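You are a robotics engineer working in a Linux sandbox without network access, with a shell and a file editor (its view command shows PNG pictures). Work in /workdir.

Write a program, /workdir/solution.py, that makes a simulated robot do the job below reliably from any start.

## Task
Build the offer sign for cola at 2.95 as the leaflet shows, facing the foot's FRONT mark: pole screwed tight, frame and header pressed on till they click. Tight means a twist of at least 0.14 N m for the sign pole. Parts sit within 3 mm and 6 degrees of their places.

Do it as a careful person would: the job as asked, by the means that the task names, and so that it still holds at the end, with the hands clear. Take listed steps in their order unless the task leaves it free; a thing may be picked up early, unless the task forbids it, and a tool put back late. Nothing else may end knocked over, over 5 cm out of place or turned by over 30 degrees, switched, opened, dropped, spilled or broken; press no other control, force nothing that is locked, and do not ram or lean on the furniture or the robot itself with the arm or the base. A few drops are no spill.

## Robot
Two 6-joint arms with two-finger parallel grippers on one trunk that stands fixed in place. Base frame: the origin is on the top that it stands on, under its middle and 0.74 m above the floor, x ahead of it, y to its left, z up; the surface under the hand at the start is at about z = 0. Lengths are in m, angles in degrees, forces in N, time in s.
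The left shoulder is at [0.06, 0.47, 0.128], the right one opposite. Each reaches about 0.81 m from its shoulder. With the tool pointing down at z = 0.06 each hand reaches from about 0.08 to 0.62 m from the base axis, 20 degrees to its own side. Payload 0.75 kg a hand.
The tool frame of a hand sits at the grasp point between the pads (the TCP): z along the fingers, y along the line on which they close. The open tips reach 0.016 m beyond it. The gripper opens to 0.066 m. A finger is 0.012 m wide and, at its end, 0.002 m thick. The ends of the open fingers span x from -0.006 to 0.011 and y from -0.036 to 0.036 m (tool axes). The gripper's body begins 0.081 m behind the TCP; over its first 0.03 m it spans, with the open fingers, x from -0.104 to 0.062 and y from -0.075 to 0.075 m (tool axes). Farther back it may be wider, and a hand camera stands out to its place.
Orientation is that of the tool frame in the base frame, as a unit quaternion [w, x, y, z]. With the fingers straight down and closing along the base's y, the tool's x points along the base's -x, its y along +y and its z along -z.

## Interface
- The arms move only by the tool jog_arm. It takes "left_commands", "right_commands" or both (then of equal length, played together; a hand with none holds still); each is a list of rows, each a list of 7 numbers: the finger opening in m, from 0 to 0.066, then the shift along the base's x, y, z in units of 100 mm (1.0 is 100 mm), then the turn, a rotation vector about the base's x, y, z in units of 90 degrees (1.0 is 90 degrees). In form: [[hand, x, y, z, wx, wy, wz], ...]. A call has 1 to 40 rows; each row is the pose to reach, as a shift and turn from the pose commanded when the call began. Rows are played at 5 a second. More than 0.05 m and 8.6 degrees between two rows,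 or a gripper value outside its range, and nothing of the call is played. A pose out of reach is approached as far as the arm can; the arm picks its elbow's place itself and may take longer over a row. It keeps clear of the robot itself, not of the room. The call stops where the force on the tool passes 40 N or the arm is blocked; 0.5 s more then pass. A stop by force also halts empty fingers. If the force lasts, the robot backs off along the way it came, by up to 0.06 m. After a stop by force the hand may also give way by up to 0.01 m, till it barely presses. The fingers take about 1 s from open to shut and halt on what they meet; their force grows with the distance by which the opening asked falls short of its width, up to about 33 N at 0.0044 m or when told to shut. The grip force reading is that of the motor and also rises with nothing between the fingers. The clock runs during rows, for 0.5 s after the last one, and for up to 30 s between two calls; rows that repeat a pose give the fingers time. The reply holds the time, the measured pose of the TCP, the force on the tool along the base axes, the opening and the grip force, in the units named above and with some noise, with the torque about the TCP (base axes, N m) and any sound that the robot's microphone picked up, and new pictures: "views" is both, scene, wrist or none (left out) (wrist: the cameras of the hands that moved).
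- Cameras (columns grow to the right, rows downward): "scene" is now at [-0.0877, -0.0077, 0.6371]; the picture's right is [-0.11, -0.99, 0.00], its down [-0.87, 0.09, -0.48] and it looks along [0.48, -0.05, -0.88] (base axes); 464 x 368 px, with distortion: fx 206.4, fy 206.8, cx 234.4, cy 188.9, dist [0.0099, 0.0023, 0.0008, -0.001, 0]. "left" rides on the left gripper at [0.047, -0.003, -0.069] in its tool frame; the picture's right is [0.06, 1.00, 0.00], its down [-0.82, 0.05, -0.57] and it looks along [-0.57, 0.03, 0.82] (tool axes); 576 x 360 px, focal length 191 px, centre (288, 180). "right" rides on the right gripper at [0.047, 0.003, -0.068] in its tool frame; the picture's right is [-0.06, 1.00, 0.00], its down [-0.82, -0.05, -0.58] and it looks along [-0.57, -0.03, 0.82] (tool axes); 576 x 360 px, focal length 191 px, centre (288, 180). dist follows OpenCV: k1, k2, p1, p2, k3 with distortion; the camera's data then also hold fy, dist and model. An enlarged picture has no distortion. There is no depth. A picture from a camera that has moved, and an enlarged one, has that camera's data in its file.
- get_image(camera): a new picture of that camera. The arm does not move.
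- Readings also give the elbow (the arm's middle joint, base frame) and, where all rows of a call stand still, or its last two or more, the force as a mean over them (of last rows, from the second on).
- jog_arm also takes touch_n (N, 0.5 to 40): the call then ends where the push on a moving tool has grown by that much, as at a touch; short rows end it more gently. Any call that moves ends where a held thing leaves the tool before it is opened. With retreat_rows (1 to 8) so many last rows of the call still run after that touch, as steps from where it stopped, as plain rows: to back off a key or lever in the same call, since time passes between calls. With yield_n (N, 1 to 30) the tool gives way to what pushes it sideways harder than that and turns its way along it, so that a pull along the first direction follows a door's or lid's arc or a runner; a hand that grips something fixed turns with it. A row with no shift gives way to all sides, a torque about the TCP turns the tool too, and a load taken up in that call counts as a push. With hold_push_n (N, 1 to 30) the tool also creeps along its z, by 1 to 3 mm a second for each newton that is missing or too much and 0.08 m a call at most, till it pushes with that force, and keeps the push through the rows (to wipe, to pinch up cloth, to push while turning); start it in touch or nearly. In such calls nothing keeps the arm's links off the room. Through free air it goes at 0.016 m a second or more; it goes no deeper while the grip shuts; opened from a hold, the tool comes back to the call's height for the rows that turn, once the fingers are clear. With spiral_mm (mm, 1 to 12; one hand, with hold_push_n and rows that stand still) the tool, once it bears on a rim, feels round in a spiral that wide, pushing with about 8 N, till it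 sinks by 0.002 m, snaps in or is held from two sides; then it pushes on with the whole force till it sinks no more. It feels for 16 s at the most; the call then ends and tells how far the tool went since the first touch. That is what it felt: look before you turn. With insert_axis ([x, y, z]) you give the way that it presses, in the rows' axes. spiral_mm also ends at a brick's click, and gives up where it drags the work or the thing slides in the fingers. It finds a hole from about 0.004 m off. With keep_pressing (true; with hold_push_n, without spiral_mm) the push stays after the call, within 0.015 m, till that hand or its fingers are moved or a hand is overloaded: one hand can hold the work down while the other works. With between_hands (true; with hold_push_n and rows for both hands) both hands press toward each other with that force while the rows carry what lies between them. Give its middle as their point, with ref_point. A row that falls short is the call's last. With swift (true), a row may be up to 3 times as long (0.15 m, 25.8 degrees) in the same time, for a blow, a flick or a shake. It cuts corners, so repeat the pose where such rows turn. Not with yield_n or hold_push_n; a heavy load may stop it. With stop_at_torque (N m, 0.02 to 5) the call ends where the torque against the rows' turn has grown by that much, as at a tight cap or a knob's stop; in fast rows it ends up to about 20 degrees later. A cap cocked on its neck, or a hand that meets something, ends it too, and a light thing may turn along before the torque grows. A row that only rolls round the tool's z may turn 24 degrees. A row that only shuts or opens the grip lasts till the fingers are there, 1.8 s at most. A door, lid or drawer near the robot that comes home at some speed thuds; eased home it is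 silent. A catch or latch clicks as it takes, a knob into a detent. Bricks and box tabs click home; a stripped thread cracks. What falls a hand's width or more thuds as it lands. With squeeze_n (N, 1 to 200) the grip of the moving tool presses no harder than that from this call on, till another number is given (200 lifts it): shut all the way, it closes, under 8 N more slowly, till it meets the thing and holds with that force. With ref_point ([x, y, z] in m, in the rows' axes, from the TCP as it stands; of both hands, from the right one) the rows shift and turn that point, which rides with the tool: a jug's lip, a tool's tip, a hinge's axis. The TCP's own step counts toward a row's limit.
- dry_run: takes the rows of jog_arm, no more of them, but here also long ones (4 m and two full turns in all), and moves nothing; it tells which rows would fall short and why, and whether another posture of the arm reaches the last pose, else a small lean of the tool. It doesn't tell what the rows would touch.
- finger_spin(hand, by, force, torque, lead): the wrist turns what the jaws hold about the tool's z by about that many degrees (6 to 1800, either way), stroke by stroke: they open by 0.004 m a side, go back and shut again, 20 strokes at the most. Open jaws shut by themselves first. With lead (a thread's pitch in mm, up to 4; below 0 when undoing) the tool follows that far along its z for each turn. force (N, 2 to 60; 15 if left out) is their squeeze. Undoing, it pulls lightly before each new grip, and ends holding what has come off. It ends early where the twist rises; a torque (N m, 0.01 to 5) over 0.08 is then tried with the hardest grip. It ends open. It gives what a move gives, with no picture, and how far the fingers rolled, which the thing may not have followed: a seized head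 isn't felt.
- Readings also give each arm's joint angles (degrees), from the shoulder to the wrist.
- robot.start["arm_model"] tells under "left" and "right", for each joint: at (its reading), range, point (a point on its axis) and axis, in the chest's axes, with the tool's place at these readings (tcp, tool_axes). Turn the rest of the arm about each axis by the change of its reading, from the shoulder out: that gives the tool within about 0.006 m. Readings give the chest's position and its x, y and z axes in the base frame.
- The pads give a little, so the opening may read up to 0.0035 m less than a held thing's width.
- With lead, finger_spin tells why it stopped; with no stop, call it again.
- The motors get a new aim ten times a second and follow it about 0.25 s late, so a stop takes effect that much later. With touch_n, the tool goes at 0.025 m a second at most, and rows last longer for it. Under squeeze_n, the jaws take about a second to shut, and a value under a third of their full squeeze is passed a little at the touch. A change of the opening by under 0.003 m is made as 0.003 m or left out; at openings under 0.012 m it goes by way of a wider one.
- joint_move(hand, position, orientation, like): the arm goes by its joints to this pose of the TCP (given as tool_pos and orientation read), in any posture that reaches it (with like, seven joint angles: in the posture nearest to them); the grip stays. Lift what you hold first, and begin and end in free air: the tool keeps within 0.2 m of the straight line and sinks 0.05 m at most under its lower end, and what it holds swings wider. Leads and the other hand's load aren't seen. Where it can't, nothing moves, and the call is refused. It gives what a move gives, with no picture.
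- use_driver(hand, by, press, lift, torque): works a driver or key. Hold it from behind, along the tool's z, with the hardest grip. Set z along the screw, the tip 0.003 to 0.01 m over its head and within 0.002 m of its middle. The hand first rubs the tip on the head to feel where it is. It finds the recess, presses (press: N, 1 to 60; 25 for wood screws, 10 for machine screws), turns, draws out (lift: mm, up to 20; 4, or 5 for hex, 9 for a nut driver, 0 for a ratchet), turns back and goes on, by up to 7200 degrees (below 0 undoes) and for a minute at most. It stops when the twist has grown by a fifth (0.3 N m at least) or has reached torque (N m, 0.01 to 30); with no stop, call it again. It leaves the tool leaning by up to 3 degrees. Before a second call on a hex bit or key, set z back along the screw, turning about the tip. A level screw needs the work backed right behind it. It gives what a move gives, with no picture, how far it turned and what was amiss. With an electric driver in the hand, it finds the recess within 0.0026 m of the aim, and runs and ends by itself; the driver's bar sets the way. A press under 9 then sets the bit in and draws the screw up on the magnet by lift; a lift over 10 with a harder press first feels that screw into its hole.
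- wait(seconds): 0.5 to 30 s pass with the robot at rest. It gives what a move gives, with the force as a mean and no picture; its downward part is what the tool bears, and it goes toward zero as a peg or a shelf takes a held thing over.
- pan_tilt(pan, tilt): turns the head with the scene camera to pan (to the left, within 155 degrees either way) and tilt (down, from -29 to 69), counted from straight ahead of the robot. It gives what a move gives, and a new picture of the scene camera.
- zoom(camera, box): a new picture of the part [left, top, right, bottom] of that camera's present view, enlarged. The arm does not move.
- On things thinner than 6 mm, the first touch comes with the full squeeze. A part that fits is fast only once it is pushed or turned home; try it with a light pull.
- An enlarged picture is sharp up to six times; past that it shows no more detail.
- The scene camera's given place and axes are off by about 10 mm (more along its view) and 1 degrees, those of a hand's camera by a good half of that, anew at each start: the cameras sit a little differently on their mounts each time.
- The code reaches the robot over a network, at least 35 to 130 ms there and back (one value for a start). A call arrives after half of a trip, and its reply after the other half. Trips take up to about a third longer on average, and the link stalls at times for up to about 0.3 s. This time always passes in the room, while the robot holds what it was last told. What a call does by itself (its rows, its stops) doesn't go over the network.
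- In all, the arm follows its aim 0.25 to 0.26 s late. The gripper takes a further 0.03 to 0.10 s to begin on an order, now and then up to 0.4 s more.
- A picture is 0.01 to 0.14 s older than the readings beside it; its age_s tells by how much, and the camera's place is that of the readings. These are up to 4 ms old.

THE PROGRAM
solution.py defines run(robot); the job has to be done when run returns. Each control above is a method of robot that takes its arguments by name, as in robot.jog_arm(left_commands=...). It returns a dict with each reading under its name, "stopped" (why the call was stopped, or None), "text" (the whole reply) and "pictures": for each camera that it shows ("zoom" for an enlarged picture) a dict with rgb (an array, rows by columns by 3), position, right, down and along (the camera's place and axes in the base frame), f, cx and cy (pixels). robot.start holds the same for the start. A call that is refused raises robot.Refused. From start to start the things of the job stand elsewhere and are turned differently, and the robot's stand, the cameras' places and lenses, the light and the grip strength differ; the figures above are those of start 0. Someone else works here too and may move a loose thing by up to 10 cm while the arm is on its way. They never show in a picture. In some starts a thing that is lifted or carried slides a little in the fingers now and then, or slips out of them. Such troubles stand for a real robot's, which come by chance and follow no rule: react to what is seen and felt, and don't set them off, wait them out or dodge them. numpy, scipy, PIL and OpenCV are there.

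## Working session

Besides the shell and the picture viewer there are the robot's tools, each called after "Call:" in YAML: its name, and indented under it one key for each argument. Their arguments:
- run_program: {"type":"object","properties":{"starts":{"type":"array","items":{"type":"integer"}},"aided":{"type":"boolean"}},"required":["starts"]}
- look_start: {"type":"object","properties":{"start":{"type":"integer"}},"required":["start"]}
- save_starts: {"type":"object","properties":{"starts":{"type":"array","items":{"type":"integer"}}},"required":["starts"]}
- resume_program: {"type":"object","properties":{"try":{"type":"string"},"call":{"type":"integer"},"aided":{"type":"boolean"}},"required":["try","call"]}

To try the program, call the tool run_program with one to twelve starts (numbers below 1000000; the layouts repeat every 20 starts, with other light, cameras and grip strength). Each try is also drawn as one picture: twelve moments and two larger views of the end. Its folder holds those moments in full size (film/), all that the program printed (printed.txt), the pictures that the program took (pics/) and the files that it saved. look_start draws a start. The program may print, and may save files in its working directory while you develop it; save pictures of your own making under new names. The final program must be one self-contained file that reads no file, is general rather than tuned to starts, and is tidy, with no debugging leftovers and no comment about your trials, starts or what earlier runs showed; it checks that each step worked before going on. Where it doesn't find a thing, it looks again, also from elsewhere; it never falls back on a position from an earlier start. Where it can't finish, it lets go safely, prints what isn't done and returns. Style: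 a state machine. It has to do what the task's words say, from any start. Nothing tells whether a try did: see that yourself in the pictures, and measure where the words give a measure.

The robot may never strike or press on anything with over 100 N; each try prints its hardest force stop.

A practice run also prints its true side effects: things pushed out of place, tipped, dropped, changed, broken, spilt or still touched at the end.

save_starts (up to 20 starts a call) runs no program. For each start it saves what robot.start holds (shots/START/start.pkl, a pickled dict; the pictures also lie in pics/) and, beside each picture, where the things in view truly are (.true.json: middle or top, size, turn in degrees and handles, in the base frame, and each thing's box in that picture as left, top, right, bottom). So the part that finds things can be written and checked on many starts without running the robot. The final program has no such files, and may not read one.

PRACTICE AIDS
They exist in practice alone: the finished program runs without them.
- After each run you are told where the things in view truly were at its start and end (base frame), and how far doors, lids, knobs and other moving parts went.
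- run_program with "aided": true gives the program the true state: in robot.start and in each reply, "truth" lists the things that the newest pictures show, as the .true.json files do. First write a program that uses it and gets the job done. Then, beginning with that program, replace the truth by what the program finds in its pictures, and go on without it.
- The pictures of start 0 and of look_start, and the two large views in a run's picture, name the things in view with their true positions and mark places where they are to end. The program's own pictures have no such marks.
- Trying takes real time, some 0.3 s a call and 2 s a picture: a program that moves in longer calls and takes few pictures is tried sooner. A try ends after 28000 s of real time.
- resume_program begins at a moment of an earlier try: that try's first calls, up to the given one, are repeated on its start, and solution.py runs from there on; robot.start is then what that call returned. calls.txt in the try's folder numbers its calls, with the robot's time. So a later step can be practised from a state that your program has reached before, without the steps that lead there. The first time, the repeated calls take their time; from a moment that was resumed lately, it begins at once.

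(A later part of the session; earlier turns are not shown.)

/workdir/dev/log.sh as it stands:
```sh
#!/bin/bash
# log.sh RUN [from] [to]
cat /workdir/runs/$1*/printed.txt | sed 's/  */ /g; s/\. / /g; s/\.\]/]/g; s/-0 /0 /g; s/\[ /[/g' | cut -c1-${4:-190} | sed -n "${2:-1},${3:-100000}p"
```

```bash
cd /workdir && cat src/j_plan.py
```

```text
# ---------------------------------------------------------------- grasps and plans

# In the leaflet's order: where each part goes on its parent, how far above that (mm) it begins to
# enter, how far to each side the fit reaches, how far along the parent it keeps aside on its way
# down past posts and neighbours, and whether it has to be pressed till it clicks.
Seat = namedtuple("Seat", "parent T entry reach berth clicks")
SEATS = {
    "pole": Seat("foot", at(z=22), 9, 18, 0, False),
    "frame": Seat("foot", at(z=80), 12, 30, 0, True),
    "cola": Seat("frame", at(-60.3, 0, 18), 44, 42, 7, False),
    "two": Seat("frame", at(-5.1, 0, 18), 44, 26, 3, False),
    "nine": Seat("frame", at(39.1, 0, 18), 44, 26, 0, False),
    "five": Seat("frame", at(77.3, 0, 18), 44, 26, -3.5, False),
    "header": Seat("frame", at(z=77), 8, 106, 0, True),
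}
TILTS = (0, -15, 15, -30, 30, -45, 45)

# The tool's pose in the part's frame, the part's width there, the opening with which
# the fingers come round it, and whether it can be mounted so.
Grasp = namedtuple("Grasp", "T width opening cost mounts")
Step = namedtuple("Step", "state hand grasp T")


def pinches(points, closing, pointing, tilts, width, cost=0.0, mounts=False, spare=20):
    """Grasps with the pads' middle at these points (mm), each way round and tilted about the closing line."""
    return [Grasp(at(*point, np.c_[np.cross(side * closing, pointing), side * closing, pointing] @ ry(tilt)) @ inv(PAD),
                  width * MM, (width + spare) * MM, cost + (tilt / 50) ** 2, mounts)
            for point in points for side in (1, -1) for tilt in tilts]


def tile_grasps(half):
    """By the faces from above, from the sides and from below; by the edges for a tile that lies."""
    edge = half - 7
    grasps = (pinches([(0, 0, 60)], Y, -Z, TILTS, 4, mounts=True)
              + pinches([(-edge, 0, 59), (edge, 0, 59)], Y, -Z, TILTS, 4, edge / 10, mounts=True)
              + pinches([(0, 0, 6)], Y, Z, (0, -30, 30), 4, 1.5))
    for side in (1, -1):
        grasps += pinches([(side * edge, 0, 14)], Y, -side * X, (0, -30, 30), 4, 0.5)
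        if half < 25:
            grasps += pinches([(0, side * 4.5, z) for z in (20, 33)], X, -side * Y, TILTS, 2 * half, 2.0)
            grasps += pinches([(0, side * 4.5, z) for z in (8, 33, 58)], X, -side * Y, TILTS, 2 * half, 5.0, spare=8)
        else:
            grasps += [grasp for closing in (X, Z) for grasp in pinches([(0, side * 4.5, 33)], closing, -side * Y, TILTS[:5], 66, 30.0, spare=0)]
    return grasps


def pole_grasps():
    tilts = (0, -30, 30, -45, 45, -60, 60, -75, 75, -90, 90)
    grasps = [grasp for roll in range(30, 180, 30) for grasp in pinches([(0, 0, 44)], rz(roll) @ Y, -Z, tilts, 22, mounts=True)]
    for spare, cost in ((20, 0), (4, 2)):
        grasps += pinches([(0, 0, 44)], Y, -Z, tilts, 22, cost, True, spare)
        grasps += pinches([(0, 0, 9)], Y, X, TILTS[:3], 29, cost, False, spare) + pinches([(0, 0, 9)], Y, -X, TILTS[:3], 29, cost, False, spare)
    return grasps


GRASPS = {
    "pole": pole_grasps(),
    "frame": (pinches([(0, 0, 14)], Y, -Z, (0, -10, 10), 24, mounts=True)
              + pinches([(-80, 0, 14), (80, 0, 14)], Y, -Z, TILTS, 24, 0.5)
              + pinches([(58.2, 0.2, 52)], Y, -Z, TILTS, 11.6)
              + pinches([(x, 14.2, 9) for x in (-65, -40, 40, 65)], Z, -Y, TILTS[:3], 18, 1.0)
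              + pinches([(x, -7, 9) for x in (-60, 39)], Z, Y, TILTS[:3], 18, 1.0)),
    "header": (pinches([(0, 0, 27)], Y, -Z, TILTS, 16, mounts=True)
               + pinches([(-60, 0, 27), (60, 0, 27)], Y, -Z, TILTS, 16)
               + pinches([(-60, 0, 11), (60, 0, 11)], Y, Z, TILTS, 16)
               + [grasp for side in (1, -1)
                  for grasp in pinches([(x, side * 3.5, 19) for x in (-65, -45, 45, 65)], Z, -side * Y, TILTS[:5], 38, 0.5)]),
    "cola": tile_grasps(33),
    **{name: tile_grasps(16) for name in ("two", "nine", "five")},
}


def rate(cell, hand, poses, opening, solids):
    """The cost of standing at these poses, which grows as the joints' range or the room runs out."""
    q = joints_for(hand, np.array(poses))
    easy = ease(q - cell.world.x[cell.world.zero[hand]]).min()
    if easy < 3:
        return np.inf
    fingertips = Space(hand, finger_points(opening), solids).clearance(q, -MM).min()
    palm = Space(hand, PALM_SKIN, solids).clearance(q).min()
    if fingertips < -4 * MM or palm < 4 * MM:
        return np.inf
    room = np.array([easy / 14, q[:, 2].min() / (90 * DEG), fingertips / 0.01, palm / 0.03])
    return 3 * (np.maximum(1 - room, 0) ** 2).sum() + 10 * (fingertips < 1.5 * MM) + 6 * (easy < 8)


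class Planner:
    """Chooses the hands and grasps by which one part gets to its seat, handing it over where needed."""

    def __init__(self, cell, name):
        self.cell, self.world, self.name = cell, cell.world, name
        self.solids, self.hull = cell.solids(without=[name]), [(np.eye(4), SHAPES[name].hull)]
        self.grasps = [grasp for grasp in GRASPS[name] if gap(apply(grasp.T, PALM_SKIN), self.hull) > 0.003]
        self.rates, self.meetings = {}, {}

    def rate(self, hand, poses, opening):
        key = (hand, opening, (np.round(poses, 4) + 0.0).tobytes())
        if key not in self.rates:
            self.rates[key] = rate(self.cell, hand, poses, opening, self.solids)
        return self.rates[key]

    def pick_cost(self, hand, grasp):
        T = self.world.place(self.name) @ grasp.T
        return self.rate(hand, [T, T @ at(z=-45), T @ at(z=-90), at(z=50) @ T], grasp.opening)

    def mounting(self, hand, grasp):
        """The cost of mounting with this grasp, and the best way round for the part on its parent."""
        seat, options = SEATS[self.name], [(np.inf, None)]
        for yaw in range(0, 360, 30) if self.name == "pole" else [0]:
            S = seat.T @ at(R=rz(yaw))
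            T = self.world.place(seat.parent) @ S @ grasp.T
            if self.rate(hand, [T], grasp.width - MM) < np.inf:
                options.append((self.rate(hand, [T, T @ at(z=-45), at(z=seat.entry + 45) @ T], grasp.opening), S))
        return min(options, key=lambda option: option[0])

    def meeting(self, giver, first, second):
        """The part's pose at which it can pass from the first grasp to the other hand's second, or None."""
        taker = OTHER[giver]
        tools = {giver: np.array([first.T @ at(z=-back) for back in (0, 25, 50)]),
                 taker: np.array([second.T @ at(z=-back) for back in (0, 45, 90)])}
        for (a, b), (grasp, other) in zip(((giver, taker), (taker, giver)), ((first, second), (second, first))):
            if gap(apply(tools[a], hand_points(grasp.opening)), [(other.T, hand_boxes(other.opening))]).min() < 0.012:
                return None
        wrists = {hand: apply(tools[hand][0], -HAND_LENGTH * Z) for hand in HANDS}
        middle, across = (first.T[:3, 3] + second.T[:3, 3]) / 2, unit(wrists["left"] - wrists["right"])
        ahead = unit(np.cross(across, wrists["left"] - middle + 1e-4))
        R = rot(RANDOM.uniform(-1, 1, (1500, 3)) * [0.5, 1.2, 0.6]) @ np.array([ahead, across, np.cross(ahead, across)])
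        T = np.tile(np.eye(4), (len(R), 1, 1))
        T[:, :3, :3], T[:, :3, 3] = R, RANDOM.uniform((0.2, -0.12, 0.2), (0.42, 0.12, 0.34), (len(R), 3)) - R @ middle
        q = {hand: joints_for(hand, T[:, None] @ tools[hand]) for hand in HANDS}
        easy = np.minimum(*(ease(q[hand]).min(1) for hand in HANDS))
        for i in np.argsort(-easy)[:60]:
            load = apply(T[i], skin(SHAPES[self.name].hull, 0.02))
            if easy[i] > 10 and gap(load, self.solids) > 0.04 and all(
                    Space(hand, hand_points(0.04), self.solids).clearance(q[hand][i]).min() > 0.035 and
                    Space(hand, PALM_SKIN, arm_boxes(OTHER[hand], q[OTHER[hand]][i, 0], 0.04)[1:]).clearance(q[hand][i]).min() > 0.035
                    for hand in HANDS):
                return T[i]
        return None

    def can_meet(self, giver, i, j):
        if (giver, i, j) not in self.meetings:
            self.meetings[giver, i, j] = self.meeting(giver, self.grasps[i], self.grasps[j])
        return self.meetings[giver, i, j] is not None

    def next_step(self, show=False):
        """The first step of the cheapest plan (show: of one in which the other hand gets to see the held part)."""
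        holder, grasps = self.world.things[self.name].parent, self.grasps
        indices = range(len(grasps))
        if holder in HANDS:
            grasps.append(self.cell.grasp[holder]._replace(T=inv(self.world.relative(self.name))))
            firsts = [(holder, len(grasps) - 1, 0)]
        else:
            firsts = [(hand, i, self.pick_cost(hand, grasps[i])) for hand in HANDS for i in indices]
        lasts = {(hand, i): self.mounting(hand, grasp) for hand in HANDS for i, grasp in enumerate(grasps) if grasp.mounts}
        plans = []
        for hand, i, pick in (first for first in firsts if first[2] < np.inf):
            for (last, k), (mount, _) in lasts.items():
                if hand == last and i == k:
                    chains, mount = [] if show and holder in HANDS else [(i,)], mount / 2 if holder in HANDS else mount
                elif hand != last:
                    chains = [(i, k)] if k in indices else []
                else:
                    chains = [(i, j, k) for j in indices if grasps[j].cost < 3] if k in indices and self.name != "pole" else []
                plans += [(pick + mount + sum(5 + grasps[j].cost for j in chain), hand, chain) for chain in chains if mount < np.inf]
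        for _, hand, chain in sorted(plans):
            if all(self.can_meet(*edge) for edge in zip((hand, OTHER[hand]), chain, chain[1:])):
                if holder not in HANDS:
                    return Step("pick", hand, grasps[chain[0]], None)
                if len(chain) == 1:
                    return Step("mount", hand, grasps[chain[0]], lasts[hand, chain[0]][1])
                return Step("hand_over", OTHER[hand], grasps[chain[1]], self.meetings[hand, chain[0], chain[1]])
        raise Trouble(f"there is no way to bring the {self.name} to its place")


def lookout(cell, hand, target, sides):
    """A pose from which a hand looks at a point as nearly as it can from one of these directions, or None."""
    space = cell.space(hand)
    T = np.array([pose(target, rz(heading) @ ry(90 + dip) @ rz(roll)) @ at(z=-back)
                  for heading in range(0, 360, 10) for dip in (20, 35, 50) for roll in (0, 180) for back in (130, 180)])
    q, sights = joints_for(hand, T), apply(T, [[0.047, 0, -0.069]]) - target
    order = np.argsort(np.maximum(30 - ease(q), 0) / 100 - (np.array(sides) @ unit(sights[:, 0]).T).max(0))
    clear = (i for i in order if ease(q[i]) > 12 and space.clearance(q[i])[0] > 0.045
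             and gap(target + np.linspace(0.45, 1, 10)[:, None] * sights[i], space.solids) > 0.02)
    return next((T[i] for i in itertools.islice(clear, 0, 30, 5) if space.path(cell.posture(hand), q[i]) is not None), None)


def round_collar(hand, foot, roll):
    """The upright tool pose with the pads round the pole's collar, at this angle of the last joint."""
    q = joints_for(hand, pose(apply(foot, 40 * MM * Z), DOWN))
    return tool_at(hand, np.r_[q[:5], roll * DEG]) @ at(x=-1)


def screwing(cell):
    """The hand that screws the pole best, and the angles of its last joint between which it turns freely."""
    solids, rolls, options = cell.solids(without=["pole"]), range(-150, 151, 30), []
    for hand in HANDS:
        poses = [round_collar(hand, cell.world.place("foot"), roll) for roll in rolls]
        costs = [rate(cell, hand, [T, T @ at(z=-90)], 0.056, solids) for T in poses]
        options += [(max(costs[i:j + 1]) - (j - i), hand, rolls[i], rolls[j]) for i in range(len(rolls)) for j in range(i + 2, len(rolls))]
    if min(options)[0] == np.inf:
        raise Trouble("no hand can turn the pole")
    return min(options)[1:]


def free_place(cell, hand):
    """A tool pose, leaning as now, at which the hand's load is down on a clear part of the table."""
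    space, R = cell.space(hand), cell.world.place(hand)[:3, :3]
    height = 2 * MM - (space.points @ R.T)[:, 2].min()
    for x, y, yaw in RANDOM.uniform((0.1, -0.45, -180), (0.5, 0.45, 180), (300, 3)):
        T = pose((x, y, height), rz(yaw) @ R)
        q = joints_for(hand, np.array([T, at(z=60) @ T]))
        if ease(q).min() > 10 and space.clearance(q, -1).min() > 0.03:
            return T
    raise Trouble("there is no room to set the part down")
```

```bash
cd /workdir && cat src/k_job.py
```

```text
# ---------------------------------------------------------------- the job

SETBACKS, REPEATS = 12, 5
SEARCH = ((0, 0), (0, 0), (0, 1), (0, -1), (1, 0), (-1, 0))
GRIP_SLACK = spread(2.5, 0.3, 3, 0.6, 3, 0.6)
SLIDE = spread(1, 0.05, 1, 0.15, 2, 0.15)
NUDGE = spread(1, 1, 0, 0, 0, 0.7)
ALIGNED = spread(0.6, 0.5, 3, 0.7, 0.7, 0.5)
TIGHT = 0.24


class Missing(Trouble):
    def __init__(self, name):
        super().__init__(f"the {name} is not where it was")
        self.name = name


class Job:
    """The state machine: each state is a method that gives the name of the next one."""

    def __init__(self, robot):
        self.cell = Cell(robot)
        self.world, self.finder = self.cell.world, Survey(self.cell)
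        self.todo, self.unknown = list(SEATS), ["leaflet", "foot", "holder", "frame", "header", "tiles", "pole"]
        self.step, self.watcher, self.setbacks, self.amiss, self.unread = None, "scene", [], False, False

    def run(self, state="calibrate"):
        while state != "done":
            try:
                state = getattr(self, state)()
            except (Trouble, self.cell.robot.Refused) as trouble:
                print(f"Setback in {state}: {trouble}.")
                self.setbacks.append(trouble)
                if state in ("give_up", "finish"):
                    state = {"give_up": "finish", "finish": "done"}[state]
                else:
                    repeats = [*map(str, self.setbacks)].count(str(trouble))
                    state = "recover" if len(self.setbacks) < SETBACKS and repeats < REPEATS else "give_up"
        print("Not done: " + ", ".join(self.todo) + "." if self.todo else "The sign is built.")

    @property
    def part(self):
        return self.todo[0]

    @property
    def seat(self):
        return SEATS[self.part]

    # States

    def calibrate(self):
        for hand in HANDS:
            self.cell.find_fingers(hand)
        return "survey"

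    def survey(self):
        while self.unknown:
            if not self.finder.find(self.unknown[0]) and self.unknown[0] not in self.world.things:
                raise Trouble(f"no camera shows the {self.unknown[0]}")
            self.unknown.pop(0)
        return "choose"

    def choose(self):
        if not self.todo:
            return "finish"
        if self.is_on() and self.part == "pole":
            return "screw"
        if self.is_on() and not self.amiss:
            return "check"
        self.step = Planner(self.cell, self.part).next_step(self.unread)
        if self.step.state != "hand_over":
            self.cell.park(OTHER[self.step.hand])
        return self.step.state

    def pick(self):
        cell, world, name = self.cell, self.world, self.part
        _, hand, grasp, _ = self.step
        planned = world.place(name)
        cell.grip(hand, grasp.opening)
        cell.travel(hand, planned @ grasp.T @ at(z=-90))
        root, stuck = world.lineage(name)[-1], self.is_on() and self.seat.clicks
        if root != name:
            world.doubt(root, 5 * NUDGE)
            self.see(hand, root, name)
        elif not self.finder.confirm(hand, name):
            raise Missing(name)
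        self.unread = name in TILES and root == name and not cell.reads(hand, name)
        if (np.abs(offset(world.place(name), planned)) > spread(30, 30, 30, 15, 15, 15)).any():
            raise Trouble(f"the {name} lies otherwise than it seemed")
        self.take_hold(hand, grasp)
        if stuck:
            self.step = self.step._replace(T=self.seat.T)
            return "press"
        cell.line(hand, at(z=55) @ world.place(hand))
        self.in_hand(hand)
        return "choose"

    def hand_over(self):
        cell, world = self.cell, self.world
        _, taker, grasp, T = self.step
        giver = OTHER[taker]
        cell.park(taker)
        cell.travel(giver, T @ inv(world.relative(self.part)))
        self.in_hand(giver)
        if self.part in TILES:
            tile = world.place(self.part)
            camera = self.look_out(taker, apply(tile, 33 * MM * Z), [-tile[:3, 1]] + [tile[:3, 1]] * (not self.unread))
            self.see(camera, self.part)
            if self.unread and not cell.reads(camera, self.part):
                raise Trouble(f"the print of the {self.part} does not show")
            self.unread = False
            if np.abs(offset(world.place(self.part), tile)[3:]).max() > 25 * DEG:
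                return "choose"
        cell.grip(taker, grasp.opening)
        cell.travel(taker, world.place(self.part) @ grasp.T @ at(z=-90))
        self.see(taker, self.part)
        self.take_hold(taker, grasp)
        self.let_go(giver)
        self.in_hand(taker)
        return "choose"

    def mount(self):
        cell, world, name, seat, hand = self.cell, self.world, self.part, self.seat, self.step.hand
        cell.travel(hand, self.over_seat(seat.entry + 45))
        self.post_watcher()
        world.doubt("foot", 5 * NUDGE)
        self.watch()
        self.come_over_seat(seat.entry + 32, (seat.berth, 0))
        for aside in SEARCH:
            self.line_up(aside)
            T, cell.clicked = self.over_seat(0, aside), False
            cell.push(hand, at(z=max(seat.entry - 11, 0)) @ T, -6 * seat.clicks * Z)
            self.touched()
            if cell.clicked or self.has_entered():
                return "press"
            cell.line(hand, at(z=seat.entry + 15) @ T)
        raise Trouble(f"the {name} does not enter its place")

    def press(self):
        """Takes the part to the bottom of its seat, presses it home, squares it and lets go."""
        cell, world, name, seat, hand = self.cell, self.world, self.part, self.seat, self.step.hand
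        T, square = self.over_seat(0), self.home() @ inv(world.relative(name))
        if not cell.clicked:
            cell.line(hand, T, 0.005)
        for force in range(12, 48, 5) if seat.clicks else [3]:
            if not cell.clicked and cell.readings[hand + "_force"][2] < 35:
                cell.push(hand, T, -force * Z)
        if seat.clicks and not cell.clicked:
            raise Trouble(f"the {name} does not click")
        world.put(name, SHAPES[name], seat.parent, self.step.T, spread(0.5, 0.5, 2, 0.5, 0.5, 1))
        self.touched(3 if self.amiss else 1)
        self.amiss = False
        cell.line(hand, square, 0.005)
        self.let_go(hand)
        return "choose"

    def screw(self):
        cell, world = self.cell, self.world
        hand, first, last = screwing(cell)
        self.step, self.watcher = self.step._replace(hand=hand, T=at(z=18)), "scene"
        cell.park(OTHER[hand])
        cell.grip(hand, 0.056)
        cell.travel(hand, round_collar(hand, world.place("foot"), first) @ at(z=-90))
        self.see(hand, "foot")
        cell.line(hand, round_collar(hand, world.place("foot"), first) @ at(z=-20))
        turned, snug = 0, False
        while turned < 6 * 360:
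            self.see(hand, "foot")
            T = round_collar(hand, world.place("foot"), first)
            cell.arrive(hand, T, T @ at(z=-20), spread(1, 1, 2, 1, 1, 10))
            if cell.grip(hand, 0, squeeze_n=200 if snug else 20) < 0.024:
                raise Missing("pole")
            stopped = cell.roll(hand, 45, 1.5, stop_at_torque=TIGHT) if snug else cell.roll(hand, last - first, 12, stop_at_torque=0.14)
            angle = cell.posture(hand)[5] / DEG - first
            cell.grip(hand, 0.056, squeeze_n=200)
            world.doubt("foot", 2 * NUDGE)
            if snug and stopped:
                world.put("pole", SHAPES["pole"], "foot", self.step.T, spread(0.1, 0.1, 2, 0.2, 0.2, 1))
                cell.line(hand, T @ at(z=-75))
                return "check"
            cell.roll(hand, -angle, 22)
            turned, snug = turned + max(angle, 45), stopped
        raise Trouble("the pole does not come tight")

    def check(self):
        self.post_watcher()
        self.watch()
        self.amiss = (np.abs(self.misplacement(self.home())) > spread(2.5, 2.5, 2, 4, 4, 4)).any()
        if self.amiss:
            raise Trouble(f"the {self.part} does not sit in its place")
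        self.todo.pop(0)
        self.watcher, self.setbacks, self.cell.clicked = "scene", [], False
        return "choose"

    def recover(self):
        """Backs off, and notes what has to be looked for again."""
        cell, world, trouble = self.cell, self.world, self.setbacks[-1]
        self.watcher = "scene"
        for hand in sorted(HANDS, key=lambda hand: len(world.carried(hand))):
            for name in world.carried(hand):
                if not cell.holds(hand):
                    self.lose(name)
            if not world.carried(hand) and cell.opening[hand] == 0:
                cell.grip(hand, cell.width(hand) + 0.02, squeeze_n=200)
            cell.withdraw(hand)
        if isinstance(trouble, Missing) and trouble.name in world.things:
            root = world.lineage(trouble.name)[-1]
            again = len(self.setbacks) > 1 and str(self.setbacks[-2]) == str(trouble)
            if root == "foot":
                self.touched(10)
            if root in HANDS:
                world.doubt(trouble.name, SLIP)
            elif trouble.name == self.part and (again or trouble.name in self.finder.fallen):
                self.lose(trouble.name)
            else:
                self.unknown.append(root)
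        return "survey"

    def give_up(self):
        """Sets down on the table what a hand still holds."""
        cell, world = self.cell, self.world
        for hand in HANDS:
            cell.withdraw(hand)
            for name in world.carried(hand):
                T = free_place(cell, hand)
                cell.travel(hand, at(z=60) @ T)
                cell.line(hand, T, 0.005)
                world.hand_to(name, None, GRIP_SLACK)
                self.let_go(hand)
        return "finish"

    def finish(self):
        for hand in HANDS:
            self.cell.park(hand)
        return "done"

    # Taking and letting go

    def see(self, camera, *names):
        found = self.cell.sight(camera, names)
        for name in names:
            if name not in found:
                raise Missing(name)

    def lose(self, name):
        """Notes that a part may have fallen. Should it turn up in its seat, it has yet to be pressed home."""
        self.finder.fallen[name] = self.world.place(name)[:3, 3]
        self.amiss = SEATS[name].clicks
        del self.world.things[name]
        self.unknown.append(name)

    def feel(self, hand):
        """Checks that the part is still held; it may have slid in the fingers."""
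        if not self.cell.holds(hand):
            raise Trouble(f"the {self.part} has left the hand")
        self.world.doubt(self.part, SLIDE)

    def in_hand(self, hand):
        self.feel(hand)
        self.cell.sight(hand, [self.part])

    def take_hold(self, hand, grasp):
        """Brings the fingers round the part, looking at it on the way, and shuts them."""
        cell, world, name = self.cell, self.world, self.part
        tolerance = spread(1.5, 1, 2, 1, 1.5, 1.5)
        cell.line(hand, world.place(name) @ grasp.T @ at(z=-45))
        cell.correct(hand, world.place(name) @ grasp.T @ at(z=-45), 0.5)
        for _ in range(4):
            if not cell.sight(hand, [name]) and world.things[name].parent not in HANDS:
                raise Missing(name)
            T = world.place(name) @ grasp.T
            if cell.is_at(hand, T @ at(z=-16), 1.3 * tolerance):
                break
            cell.arrive(hand, T @ at(z=-16), T @ at(z=-45), tolerance)
        if grasp.opening > grasp.width:
            cell.line(hand, T, 0.005)
        else:
            self.straddle(hand, T)
        cell.grasp[hand] = grasp
        aside = offset(inv(world.place(hand)) @ T, np.eye(4)) * [1, 0, 1, 0, 1, 0]
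        cell.grip(hand, 0)
        if not cell.holds(hand):
            raise Missing(name)
        world.put(name, SHAPES[name], hand, moved(np.eye(4), aside) @ inv(grasp.T), GRIP_SLACK)

    def straddle(self, hand, T):
        """Gets the fingers round a lying tile as wide as they open: one pushes it along, and the other comes down just past it."""
        down = self.world.place(self.part)[:3, 1] * np.sign(self.world.place(self.part)[:3, 1] @ T[:3, 2])
        tip = pose(apply(T, np.array([2, 33, 16]) * MM), np.c_[np.cross(T[:3, 1], down), T[:3, 1], down])
        for aside, depth, lean in ((5, -12, 8), (5, 0, 8), (-4, 0, 8), (-8, 1, -1)):
            self.cell.line(hand, tip @ at(0, aside, depth, rx(lean)) @ inv(tip) @ T, 0.002)

    def let_go(self, hand):
        """Opens the fingers and draws them back till they are clear."""
        cell = self.cell
        cell.grip(hand, cell.grasp[hand].width + 0.02)
        near, far = (self.world.place(hand) @ at(z=-back) for back in (45, 72))
        tight = cell.space(hand).clearance(joints_for(hand, near))[0] < 0.01
        cell.line(hand, far if tight and ease(joints_for(hand, far)) > 0 else near)

    # Bringing a part to its seat

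    def look_out(self, hand, target, sides):
        """Sets a hand where it sees a point from one of these sides, and gives its camera; else the scene camera stands in."""
        self.cell.grip(hand, 0.066)
        T = lookout(self.cell, hand, target, sides)
        if T is None:
            return "scene"
        self.cell.travel(hand, T)
        return hand

    def post_watcher(self):
        """Has the other hand look at the seat from the side."""
        if self.watcher == "scene":
            T, hand = self.world.place(self.seat.parent) @ self.step.T, self.step.hand
            across = self.world.place(hand)[:3, 1] if self.part == "pole" else T[:3, 1]
            self.watcher = self.look_out(OTHER[hand], apply(T, self.seat.entry * MM * Z), [across, -across])

    def watch(self):
        """Looks at the part and at what it goes on, from the working hand and from the side."""
        world, seat, hand = self.world, self.seat, self.step.hand
        if world.carried(hand):
            self.feel(hand)
        names = [*reversed(world.lineage(seat.parent)), self.part]
        zone = np.array(list(itertools.product((-seat.reach, seat.reach), (-10, 10), (seat.entry - 10, seat.entry + 20)))) * MM
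        missing = [seat.parent, self.part]
        for camera in dict.fromkeys((hand, self.watcher, "scene")):
            if missing or camera == self.watcher:
                found = self.cell.sight(camera, names, apply(world.place(seat.parent) @ self.step.T, zone))
                missing = [name for name in missing if name not in found or (name in TILES and camera == hand)]
        if missing:
            raise Missing(missing[0])

    def touched(self, hardness=1):
        """The foot may have shifted, and the frame turned on the pole."""
        self.world.doubt("foot", NUDGE)
        if "frame" in self.world.riders("foot"):
            self.world.doubt("frame", hardness * spread(0, 0, 0, 0, 0, 0.7))

    def is_on(self):
        return self.world.things[self.part].parent == self.seat.parent

    def home(self):
        """Where the part belongs. The header goes by the foot, so that it brings the frame square."""
        parent = self.world.place("foot") @ SEATS["frame"].T if self.part == "header" else self.world.place(self.seat.parent)
        return parent @ self.step.T

    def misplacement(self, T):
        """How far the part is from a pose, in the axes of that pose."""
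        return offset(inv(T) @ self.world.place(self.part), np.eye(4))

    def has_entered(self):
        self.watch()
        error = self.misplacement(self.world.place(self.seat.parent) @ self.step.T)
        return error[2] < (self.seat.entry - 5) * MM and np.abs(error[:2]).max() < 3 * MM

    def over_seat(self, height, aside=(0, 0)):
        """The tool's pose at which the held part is so many millimetres over its place and aside."""
        return self.world.place(self.seat.parent) @ at(*aside, height) @ self.step.T @ inv(self.world.relative(self.part))

    def come_over_seat(self, height, aside=(0, 0)):
        cell, hand = self.cell, self.step.hand
        if rate(cell, hand, [self.over_seat(0)], cell.width(hand), cell.solids()) == np.inf:
            raise Trouble(f"the {self.part} cannot be put in as it is held")
        way = self.over_seat(height + 23, (self.seat.berth, 0))
        cell.arrive(hand, self.over_seat(height, aside), way, ALIGNED, self.world.relative(self.part))

    def line_up(self, aside):
        """Brings the part just over its place, till the cameras agree that it is there."""
        height = self.seat.entry + 7
        self.come_over_seat(height, aside)
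        for _ in range(4):
            self.watch()
            near = self.cell.is_at(self.step.hand, self.over_seat(height, aside), 3 * ALIGNED, self.world.relative(self.part))
            self.come_over_seat(height, aside)
            if near:
                break


def run(robot):
    Job(robot).run()
```

```bash
cd /workdir && dev/log.sh 033_start119 | grep -n "cola" | head -60; ls runs/033_start119/state*; cat dev/dbg.py dev/mk.py dev/x_straddle.py
```

```text
156:== pick cola #254 t=461.6 cpu=71 right pad [0 0 60] z [0.3 0 -1 ] x [1 0 0.3] open 24
158: #258 right sees cola: q 0.99 off [0.2 0 -0.5 0.1 0.2 0 ] chi 0 
159: #261 right sees cola: q 0.92 off [0.3 -0.2 -1.3 0.2 0 0 ] chi 1 
162: #267 right sees cola: q 0.85 off [0.2 -0.2 -0.6 0.1 0 -0.1] chi 0 
165: #272 right sees cola: q 0.87 off [-0.5 1.5 0.3 1.4 0.4 0.1] chi 1 
166:== mount cola #272 t=490.2 cpu=73 right pad [-0.3 0 60.9] z [0.3 0 -1 ] x [1 0 0.3] open 24
169: #278 right sees cola: q 0.89 off [-0.7 -0.2 0.2 -0.3 0.8 0 ] chi 0 
172: #281 left sees cola: q 0.89 off [0.6 -0.7 1.7 0.1 0 0 ] chi 1 
178:== recover cola #293 t=536.8 cpu=75 
179:== survey cola #298 t=551.8 cpu=75 
180: #303 scene sees cola: q 0.83 off [0 0 -5.4 -0.4 0.2 0 ] chi 11 
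181: examined cola by scene: best 0.83 next 0.83 at [175.4 206.7 -3.5] z [-0.7 -0.7 0 ]
182:Setback in choose: there is no way to bring the cola to its place.
183:== recover cola #303 t=551.8 cpu=95 
184:== survey cola #303 t=551.8 cpu=95 
185:Setback in choose: there is no way to bring the cola to its place.
186:== recover cola #303 t=551.8 cpu=96 
187:== survey cola #303 t=551.8 cpu=96 
188:Setback in choose: there is no way to bring the cola to its place.
189:== recover cola #303 t=551.8 cpu=96 
190:== survey cola #303 t=551.8 cpu=96 
191:Setback in choose: there is no way to bring the cola to its place.
192:== recover cola #303 t=551.8 cpu=96 
193:== survey cola #303 t=551.8 cpu=96 
194:Setback in choose: there is no way to bring the cola to its place.
195:== recover cola #303 t=551.8 cpu=96 
196:== survey cola #303 t=551.8 cpu=96 
197:Setback in choose: there is no way to bring the cola to its place.
198:== recover cola #303 t=551.8 cpu=97 
199:== survey cola #303 t=551.8 cpu=97 
200:Setback in choose: there is no way to bring the cola to its place.
201:== give_up cola #303 t=551.8 cpu=97 
202:== finish cola #303 t=551.8 cpu=97 
203:Not done: cola, two, nine, five, header.
runs/033_start119/state_004_survey_pole.pkl
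runs/033_start119/state_023_choose_pole.pkl
runs/033_start119/state_023_pick_pole.pkl
runs/033_start119/state_041_recover_pole.pkl
runs/033_start119/state_044_survey_pole.pkl
runs/033_start119/state_049_choose_pole.pkl
runs/033_start119/state_049_pick_pole.pkl
runs/033_start119/state_064_choose_pole.pkl
runs/033_start119/state_064_mount_pole.pkl
runs/033_start119/state_105_press_pole.pkl
runs/033_start119/state_110_choose_pole.pkl
runs/033_start119/state_110_screw_pole.pkl
runs/033_start119/state_166_check_pole.pkl
runs/033_start119/state_174_choose_frame.pkl
runs/033_start119/state_175_pick_frame.pkl
runs/033_start119/state_191_choose_frame.pkl
runs/033_start119/state_191_hand_over_frame.pkl
runs/033_start119/state_211_choose_frame.pkl
runs/033_start119/state_212_mount_frame.pkl
runs/033_start119/state_240_press_frame.pkl
runs/033_start119/state_247_check_frame.pkl
runs/033_start119/state_247_choose_frame.pkl
runs/033_start119/state_253_choose_cola.pkl
runs/033_start119/state_254_pick_cola.pkl
runs/033_start119/state_272_choose_cola.pkl
runs/033_start119/state_272_mount_cola.pkl
runs/033_start119/state_293_recover_cola.pkl
runs/033_start119/state_298_survey_cola.pkl
runs/033_start119/state_303_choose_cola.pkl
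runs/033_start119/state_303_finish_cola.pkl
runs/033_start119/state_303_give_up_cola.pkl
runs/033_start119/state_303_recover_cola.pkl
runs/033_start119/state_303_survey_cola.pkl


# ---- development harness
import pickle, time, base64, zlib, io
from PIL import Image
np.set_printoptions(precision=1, suppress=True, linewidth=200)
SHOW = np.array([1e3] * 3 + [1 / DEG] * 3)
LOG = []; TRUTH = {}; OFFSET = [0]; CELL = []
def N(): return len(LOG) + OFFSET[0]
def draw(view, shape, T):
    im = (255 * (view.rgb / 255.) ** 0.7).astype(np.uint8).copy()
    im[view.mask == 0] = im[view.mask == 0] * 0.7
    pts, uv, depth, n, l, kind = view.outline(shape, T, 1.5 * MM)
    for (u, v), k in zip(uv, kind):
        cv2.circle(im, (int(u * 16), int(v * 16)), 10, [(0, 255, 255), (0, 0, 255), (0, 255, 0), (255, 0, 255)][k], -1, cv2.LINE_AA, 4)
    return im
_locate = locate; LAST = []; USED = []
def locate(views, shape, E, cov):
    fit = _locate(views, shape, E, cov); LAST.append([views, shape, E, cov, fit]); del LAST[:-10]; return fit
_learn = World.learn
def learn(self, name, J, cov, fit, b): USED.append(fit); return _learn(self, name, J, cov, fit, b)
World.learn = learn
_absorb = Cell.absorb
def absorb(self, camera, name, views, least):
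    LAST.clear(); USED.clear(); r = _absorb(self, camera, name, views, least); slid = [l[4] for l in LAST].index(USED[0]) if USED else 0
    views, shape, E, cov, fit = LAST[slid]; e = offset(fit.T, E); n = N()
    print(f'    #{n} {camera} sees {name}: q {fit.quality:.2f} off', e * SHOW, 'chi %.0f' % (e @ np.linalg.solve(cov, e)), ('SLID%d from q %.2f' % (slid, LAST[0][4].quality) if slid else '') if r else 'REJECTED')
    Image.fromarray(np.hstack([draw(v, shape, fit.T) for v in views])).save(f'fit_{n:03d}_{camera}_{name.replace(" ", "_")}.jpg', quality=85)
    key = {id(s): k for k, s in SHAPES.items()}
    pickle.dump((camera, name, [(v.rgb, v.f, v.centre, v.T, v.mask) for v in views], [(key.get(id(s)), U) for s, U in views[0].blockers], E, cov, fit.T), open(f'fit_{n:03d}_{name}.pkl', 'wb'))
    return r
Cell.absorb = absorb
_adopt = Survey.adopt
def adopt(self, camera, name, options, least, former):
    if options:
        b = max(options, key=score); T = b.found; c = SHAPES[name].corners.mean(0)
        o = [p.score for p in options if np.linalg.norm(apply(p.found, c) - apply(T, c)) > .015]
        f = [p.score for p in options if np.linalg.norm(apply(p.found, c) - apply(T, c)) <= .015 and (p.found[:3, 2] @ T[:3, 2] < .9 if name == 'pole' else np.abs(offset(p.found, T)[3:]).max() > .35)]
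        print(f'    #{N()} examined {name} by {camera}: best {b.score:.2f} flipped {max(f, default=0):.2f} elsewhere {max(o, default=0):.2f} on {b.parent} mid', apply(T, c) * 1e3, 'z', T[:3, 2], 'y', T[:3, 1], 'cpu %.0f' % time.process_time())
        if name in self.fallen:
            views = list({id(p.view): p.view for p in options}.values())
            Image.fromarray(np.hstack([draw(v, SHAPES[name], max((p for p in options if p.view is v), key=score).found) for v in views])).save(f'rum_{N():03d}_{camera}_{name}.jpg', quality=85)
            pickle.dump([(v.rgb, v.f, v.centre, v.T, v.mask) for v in views], open(f'rum_{N():03d}_{name}.pkl', 'wb'))
    return _adopt(self, camera, name, options, least, former)
Survey.adopt = adopt
_reads = Cell.reads
def reads(self, camera, name):
    T = self.world.place(name); r = _reads(self, camera, name)
    print(f'    #{N()} {camera} reads {name}: {r} turned', (offset(self.world.place(name), T) * SHOW)[3:]); return r
Cell.reads = reads
_call = Cell.call
def _logged(self, control, **k):
    r = _call(self, control, **k); LOG.append(control)
    for t in r.get('truth', []): TRUTH[t['name']] = t
    extra = [l for l in r['text'].split('\n') if not l.startswith(('t:', 'left_', 'right_', 'chest', 'head', 'left joints', 'right joints')) and 'times; it has' not in l]
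    extra = [l for l in extra if l != 'taken' and l != r['stopped'] and not l.startswith('stops so far')]
    if extra or r['stopped']: print(f'    #{N()} {control} t={r.get("t")} stopped={r["stopped"]} | ' + ' | '.join(extra)[:300])
    return r
Cell.call = _logged
_arrive = Cell.arrive
def arrive(self, hand, T, way, tol, point=np.eye(4)):
    errs = []; go = self.go
    def g(*a):
        go(*a); errs.append(offset(inv(T @ point) @ self.world.place(hand) @ point, np.eye(4)) * SHOW)
    self.go = g
    try: _arrive(self, hand, T, way, tol, point)
    finally: del self.go
    print(f'    #{N()} arrive {hand}:', *[e[:3] for e in errs[:-1]], errs[-1])
Cell.arrive = arrive
_push = Cell.push
def push(self, hand, T, force):
    r = _push(self, hand, T, force)
    print(f'    #{N()} push {force[2]:.0f}: off', offset(self.world.place(hand), T) * SHOW, 'F', self.readings[hand + '_force']); return r
Cell.push = push
_grip = Cell.grip
def grip(self, hand, opening, **k):
    r = _grip(self, hand, opening, **k)
    if opening == 0: print(f'    #{N()} {hand} shut on {r * 1e3:.1f} force', self.readings[hand + '_finger_force'])
    return r
Cell.grip = grip
_roll = Cell.roll
def roll(self, hand, angle, step, **k):
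    q = self.world.joints[hand][5]; r = _roll(self, hand, angle, step, **k)
    if k: print(f'    #{N()} rolled {(self.world.joints[hand][5] - q) / DEG:.0f} torque', self.readings[hand + '_torque'], 'width', self.width(hand))
    return r
Cell.roll = roll
_is_at = Cell.is_at
def is_at(self, hand, T, tol, point=np.eye(4)):
    import sys
    r = _is_at(self, hand, T, tol, point)
    if sys._getframe(1).f_code.co_name in ('line_up', 'take_hold'): print('      there?', r, offset(inv(T @ point) @ self.world.place(hand) @ point, np.eye(4)) * SHOW)
    return r
Cell.is_at = is_at
_watch = Job.watch
def watch(self):
    _watch(self); w = self.world
    if self.part == 'header' or self.part == 'cola': print('      frame on foot', offset(w.relative('frame'), SEATS['frame'].T) * SHOW)
    print(f'    #{N()} MISPLACED', self.misplacement(w.place(self.seat.parent) @ self.step.T) * SHOW, 'in hand' if w.carried(self.step.hand) else '', offset(w.relative(self.part), w.things[self.part].reference) * SHOW)
Job.watch = watch
def freeze(job):
    c, w = job.cell, job.world
    d = {k: v for k, v in c.__dict__.items() if k not in ('robot', 'world', 'grasp', 'lens', 'readings')}
    d['readings'] = {k: v for k, v in c.readings.items() if k.startswith(('left', 'right', 't')) and k != 'truth'}
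    step = job.step and (job.step.state, job.step.hand, tuple(job.step.grasp), job.step.T)
    return dict(cell=d, lens={k: v | {'rgb': v['rgb'].shape} for k, v in c.lens.items()}, grasp={k: tuple(g) for k, g in c.grasp.items()},
                world={k: v for k, v in w.__dict__.items() if k != 'things'}, things={n: (t.parent, t.reference, t.index) for n, t in w.things.items() if n in SHAPES},
                job={k: v for k, v in job.__dict__.items() if k not in ('cell', 'world', 'finder', 'step', 'setbacks')}, step=step, calls=N(), finder=(job.finder.fallen, job.finder.slots))
def thaw(robot, st):
    job = Job.__new__(Job); c = job.cell = Cell.__new__(Cell); w = job.world = c.world = World(); c.robot = robot
    c.__dict__.update(st['cell']); w.__dict__.update(st['world']); job.__dict__.update(st['job']); job.setbacks = [Trouble('resumed')] * (st['state'] == 'recover'); job.__dict__.setdefault('amiss', False); c.__dict__.setdefault('drag', {h: np.zeros(6) for h in HANDS}); job.finder = Survey(c)
    c.lens = {k: v | {'rgb': np.zeros(v['rgb'])} for k, v in st['lens'].items()}; c.grasp = {k: Grasp(*g) for k, g in st['grasp'].items()}
    w.things = {n: Thing(SHAPES[n], *t) for n, t in st['things'].items()}
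    job.__dict__.setdefault('unread', False); job.finder.fallen, job.finder.slots = st.get('finder', ({}, {n: w.things[n].reference if n in w.things and w.things[n].parent == 'holder' else at(*{'cola': (-40, 55), 'two': (52, 0), 'nine': (30, -55), 'five': (-52, 0)}.get(n, (0, 0)), 10) for n in TILES}))
    s = st['step']; job.step = s and Step(s[0], s[1], Grasp(*s[2]), s[3]); OFFSET[0] = st['calls']
    return job
def _wrap(name):
    f = getattr(Job, name)
    def g(self):
        tag = self.todo[0] if self.todo else ''
        if name != 'choose':
            s = self.step; more = ''
            if name in ('pick', 'hand_over', 'mount'): more = f'{s.hand} pad {apply(s.grasp.T, [.002, 0, .008]) * 1e3} z {s.grasp.T[:3, 2]} x {s.grasp.T[:3, 0]} open {s.grasp.opening * 1e3:.0f}'
            print(f'== {name} {tag} #{N()} t={self.cell.readings["t"]} cpu={time.process_time():.0f}', more)
        pickle.dump(freeze(self) | dict(state=name), open(f'state_{N():03d}_{name}_{tag}.pkl', 'wb'))
        if (name, tag) == STOP: return 'done'
        return f(self)
    setattr(Job, name, g)
for _n in ('survey', 'choose', 'pick', 'hand_over', 'mount', 'press', 'screw', 'check', 'recover', 'give_up', 'finish'): _wrap(_n)
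STOP = None; BLOB = None
def run(robot):
    if BLOB:
        st = pickle.loads(zlib.decompress(base64.b64decode(BLOB))); thaw(robot, st).run(st['state'])
    else: Job(robot).run()
"""mk.py [state.pkl] [extra.py] [state:part to stop at]: builds solution.py from src with the harness"""
import sys,glob,pickle,base64,zlib
s=''.join(open(f).read() for f in sorted(glob.glob('/workdir/src/[a-y]_*.py')))
if 'final' not in sys.argv:
    s+=open('/workdir/dev/dbg.py').read()
    for a in sys.argv[1:]:
        if a.endswith('.pkl'):
            raw=open(a,'rb').read(); s+='BLOB=%r\n'%base64.b64encode(zlib.compress(raw)).decode(); print('resume at call',pickle.loads(raw)['calls'])
        elif a.endswith('.py'): s+=open(a).read()
        else: s+='STOP=%r\n'%(tuple(a.split(':')),)
open('/workdir/solution.py','w').write(s); compile(s,'solution.py','exec')
_straddle = Job.straddle
def straddle(self, hand, T):
    line = self.cell.line
    def l(h, U, pace):
        line(h, U, pace); print(f'    #{N()} straddle off', offset(inv(U) @ self.world.place(h), np.eye(4)) * SHOW, 'F', self.cell.readings[h + '_force'])
        p = self.cell.call('get_image', camera=h)['pictures'][h]['rgb']; Image.fromarray(p).save(f'str_{N():03d}.jpg')
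    self.cell.line = l
    try: _straddle(self, hand, T)
    finally: del self.cell.line
Job.straddle = straddle
```

View /workdir/runs/035_start119/film.png

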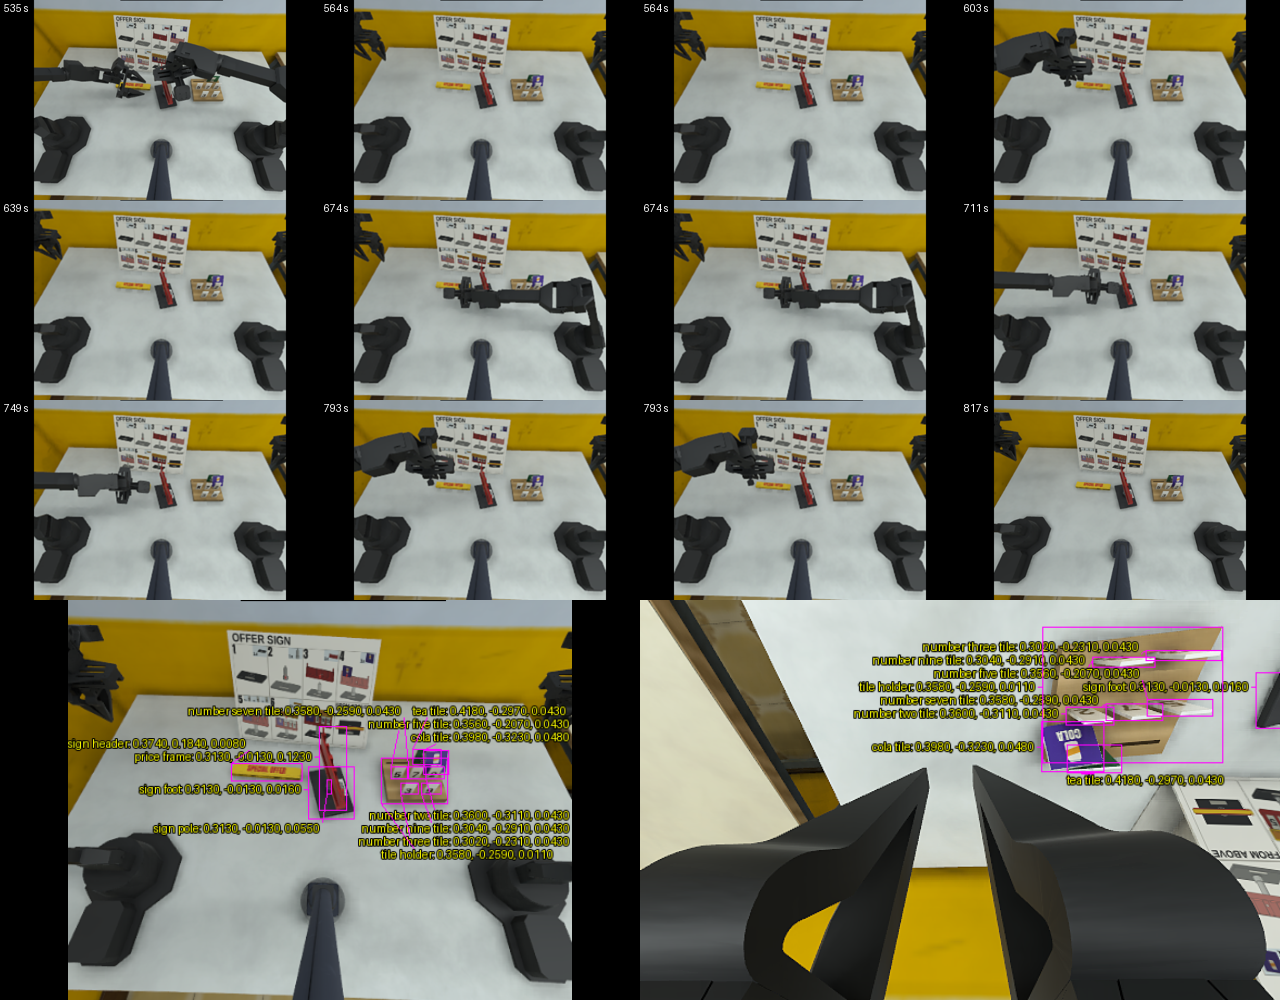

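```bash
cd /workdir && dev/log.sh 033_start119 166 182 240; sed -n 285,305p runs/033_start119/calls.txt | cut -c1-200; head -12 runs/035_start119/calls.txt | cut -c1-200; ls runs/035_start119/rum* runs/035_start119/state*; ls runs | tail -20
```

```text
== mount cola #272 t=490.2 cpu=73 right pad [-0.3 0 60.9] z [0.3 0 -1 ] x [1 0 0.3] open 24
 #278 right sees foot: q 1.17 off [2.1 0.3 -1.1 -0.2 -0.1 0.2] chi 0 
 #278 right sees frame: q 0.96 off [-0.1 -0.1 -0.1 0.1 0 0 ] chi 0 
 #278 right sees cola: q 0.89 off [-0.7 -0.2 0.2 -0.3 0.8 0 ] chi 0 
 #281 left sees foot: q 0.00 off [0 0 0 0 0 0] chi 0 REJECTED
 #281 left sees frame: q 0.88 off [-0.9 -1 -0.2 -0.1 -0.1 -0.1] chi 1 
 #281 left sees cola: q 0.89 off [0.6 -0.7 1.7 0.1 0 0 ] chi 1 
 frame on foot [-0.1 0 0.7 0.1 0 -0.2]
 #281 MISPLACED [1.1 5.6 98.9 1.7 -0.3 0.6] in hand [0.1 0.4 -1.2 -0.4 -0.3 -0.1]
 #286 arrive right: [1.4 -0.8 -5.6] [1.4 -0.1 -3.5] [2 0 -2.1] [0.8 -0.8 -1.5] [-0.2 -0.4 0.2 0.2 -0.1 0.1]
 #293 jog_arm t=536.8 stopped=stopped in row 9 (right hand): the held thing left the tool; the commanded pose is now the measured one | 
Setback in mount: the right arm was stopped.
== recover cola #293 t=536.8 cpu=75 
== survey cola #298 t=551.8 cpu=75 
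 #303 scene sees cola: q 0.83 off [0 0 -5.4 -0.4 0.2 0 ] chi 11 
 examined cola by scene: best 0.83 next 0.83 at [175.4 206.7 -3.5] z [-0.7 -0.7 0 ]
Setback in choose: there is no way to bring the cola to its place.
285 515.5 s jog_arm
286 518.2 s jog_arm
287 520.8 s jog_arm
288 523.5 s jog_arm
289 526.3 s jog_arm
290 529.1 s jog_arm
291 531.9 s jog_arm
292 534.6 s jog_arm
293 536.8 s jog_arm
294 538.6 s jog_arm
295 542.6 s jog_arm
296 543.8 s jog_arm
297 545.5 s jog_arm
298 551.8 s jog_arm
299 551.8 s zoom
300 551.9 s zoom
301 556.8 s zoom
302 561.9 s zoom
303 566.9 s zoom
1 1.1 s wait
2 1.1 s zoom
3 2.3 s wait
4 2.3 s zoom
5 5.6 s jog_arm
6 8.0 s jog_arm
7 8.1 s zoom
8 9.2 s zoom
9 9.3 s zoom
10 9.9 s zoom
11 10.4 s zoom
12 10.4 s zoom
runs/035_start119/rum_309_cola.pkl
runs/035_start119/rum_309_left_cola.jpg
runs/035_start119/rum_312_cola.pkl
runs/035_start119/rum_312_left_cola.jpg
runs/035_start119/rum_328_cola.pkl
runs/035_start119/rum_328_left_cola.jpg
runs/035_start119/rum_332_cola.pkl
runs/035_start119/rum_332_right_cola.jpg
runs/035_start119/rum_350_cola.pkl
runs/035_start119/rum_350_left_cola.jpg
runs/035_start119/rum_353_cola.pkl
runs/035_start119/rum_353_left_cola.jpg
runs/035_start119/rum_371_cola.pkl
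runs/035_start119/rum_371_left_cola.jpg
runs/035_start119/rum_374_cola.pkl
runs/035_start119/rum_374_left_cola.jpg
runs/035_start119/rum_392_cola.pkl
runs/035_start119/rum_392_left_cola.jpg
runs/035_start119/rum_395_cola.pkl
runs/035_start119/rum_395_left_cola.jpg
runs/035_start119/state_293_recover_cola.pkl
runs/035_start119/state_297_choose_cola.pkl
runs/035_start119/state_297_mount_cola.pkl
runs/035_start119/state_297_survey_cola.pkl
runs/035_start119/state_298_recover_cola.pkl
runs/035_start119/state_301_survey_cola.pkl
runs/035_start119/state_309_choose_cola.pkl
runs/035_start119/state_309_pick_cola.pkl
runs/035_start119/state_322_recover_cola.pkl
runs/035_start119/state_324_survey_cola.pkl
runs/035_start119/state_328_choose_cola.pkl
runs/035_start119/state_329_pick_cola.pkl
runs/035_start119/state_343_recover_cola.pkl
runs/035_start119/state_346_survey_cola.pkl
runs/035_start119/state_350_choose_cola.pkl
runs/035_start119/state_350_pick_cola.pkl
runs/035_start119/state_364_recover_cola.pkl
runs/035_start119/state_367_survey_cola.pkl
runs/035_start119/state_371_choose_cola.pkl
runs/035_start119/state_371_pick_cola.pkl
runs/035_start119/state_384_recover_cola.pkl
runs/035_start119/state_387_survey_cola.pkl
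runs/035_start119/state_392_choose_cola.pkl
runs/035_start119/state_392_pick_cola.pkl
runs/035_start119/state_404_give_up_cola.pkl
runs/035_start119/state_406_finish_cola.pkl
029_start43
029_start44
029_start45
029_start47
029_start48
029_start51
031_start47
032_start44
032_start47
032_start51
033_start100
033_start102
033_start106
033_start112
033_start114
033_start117
033_start118
033_start119
034_start119
035_start119
```

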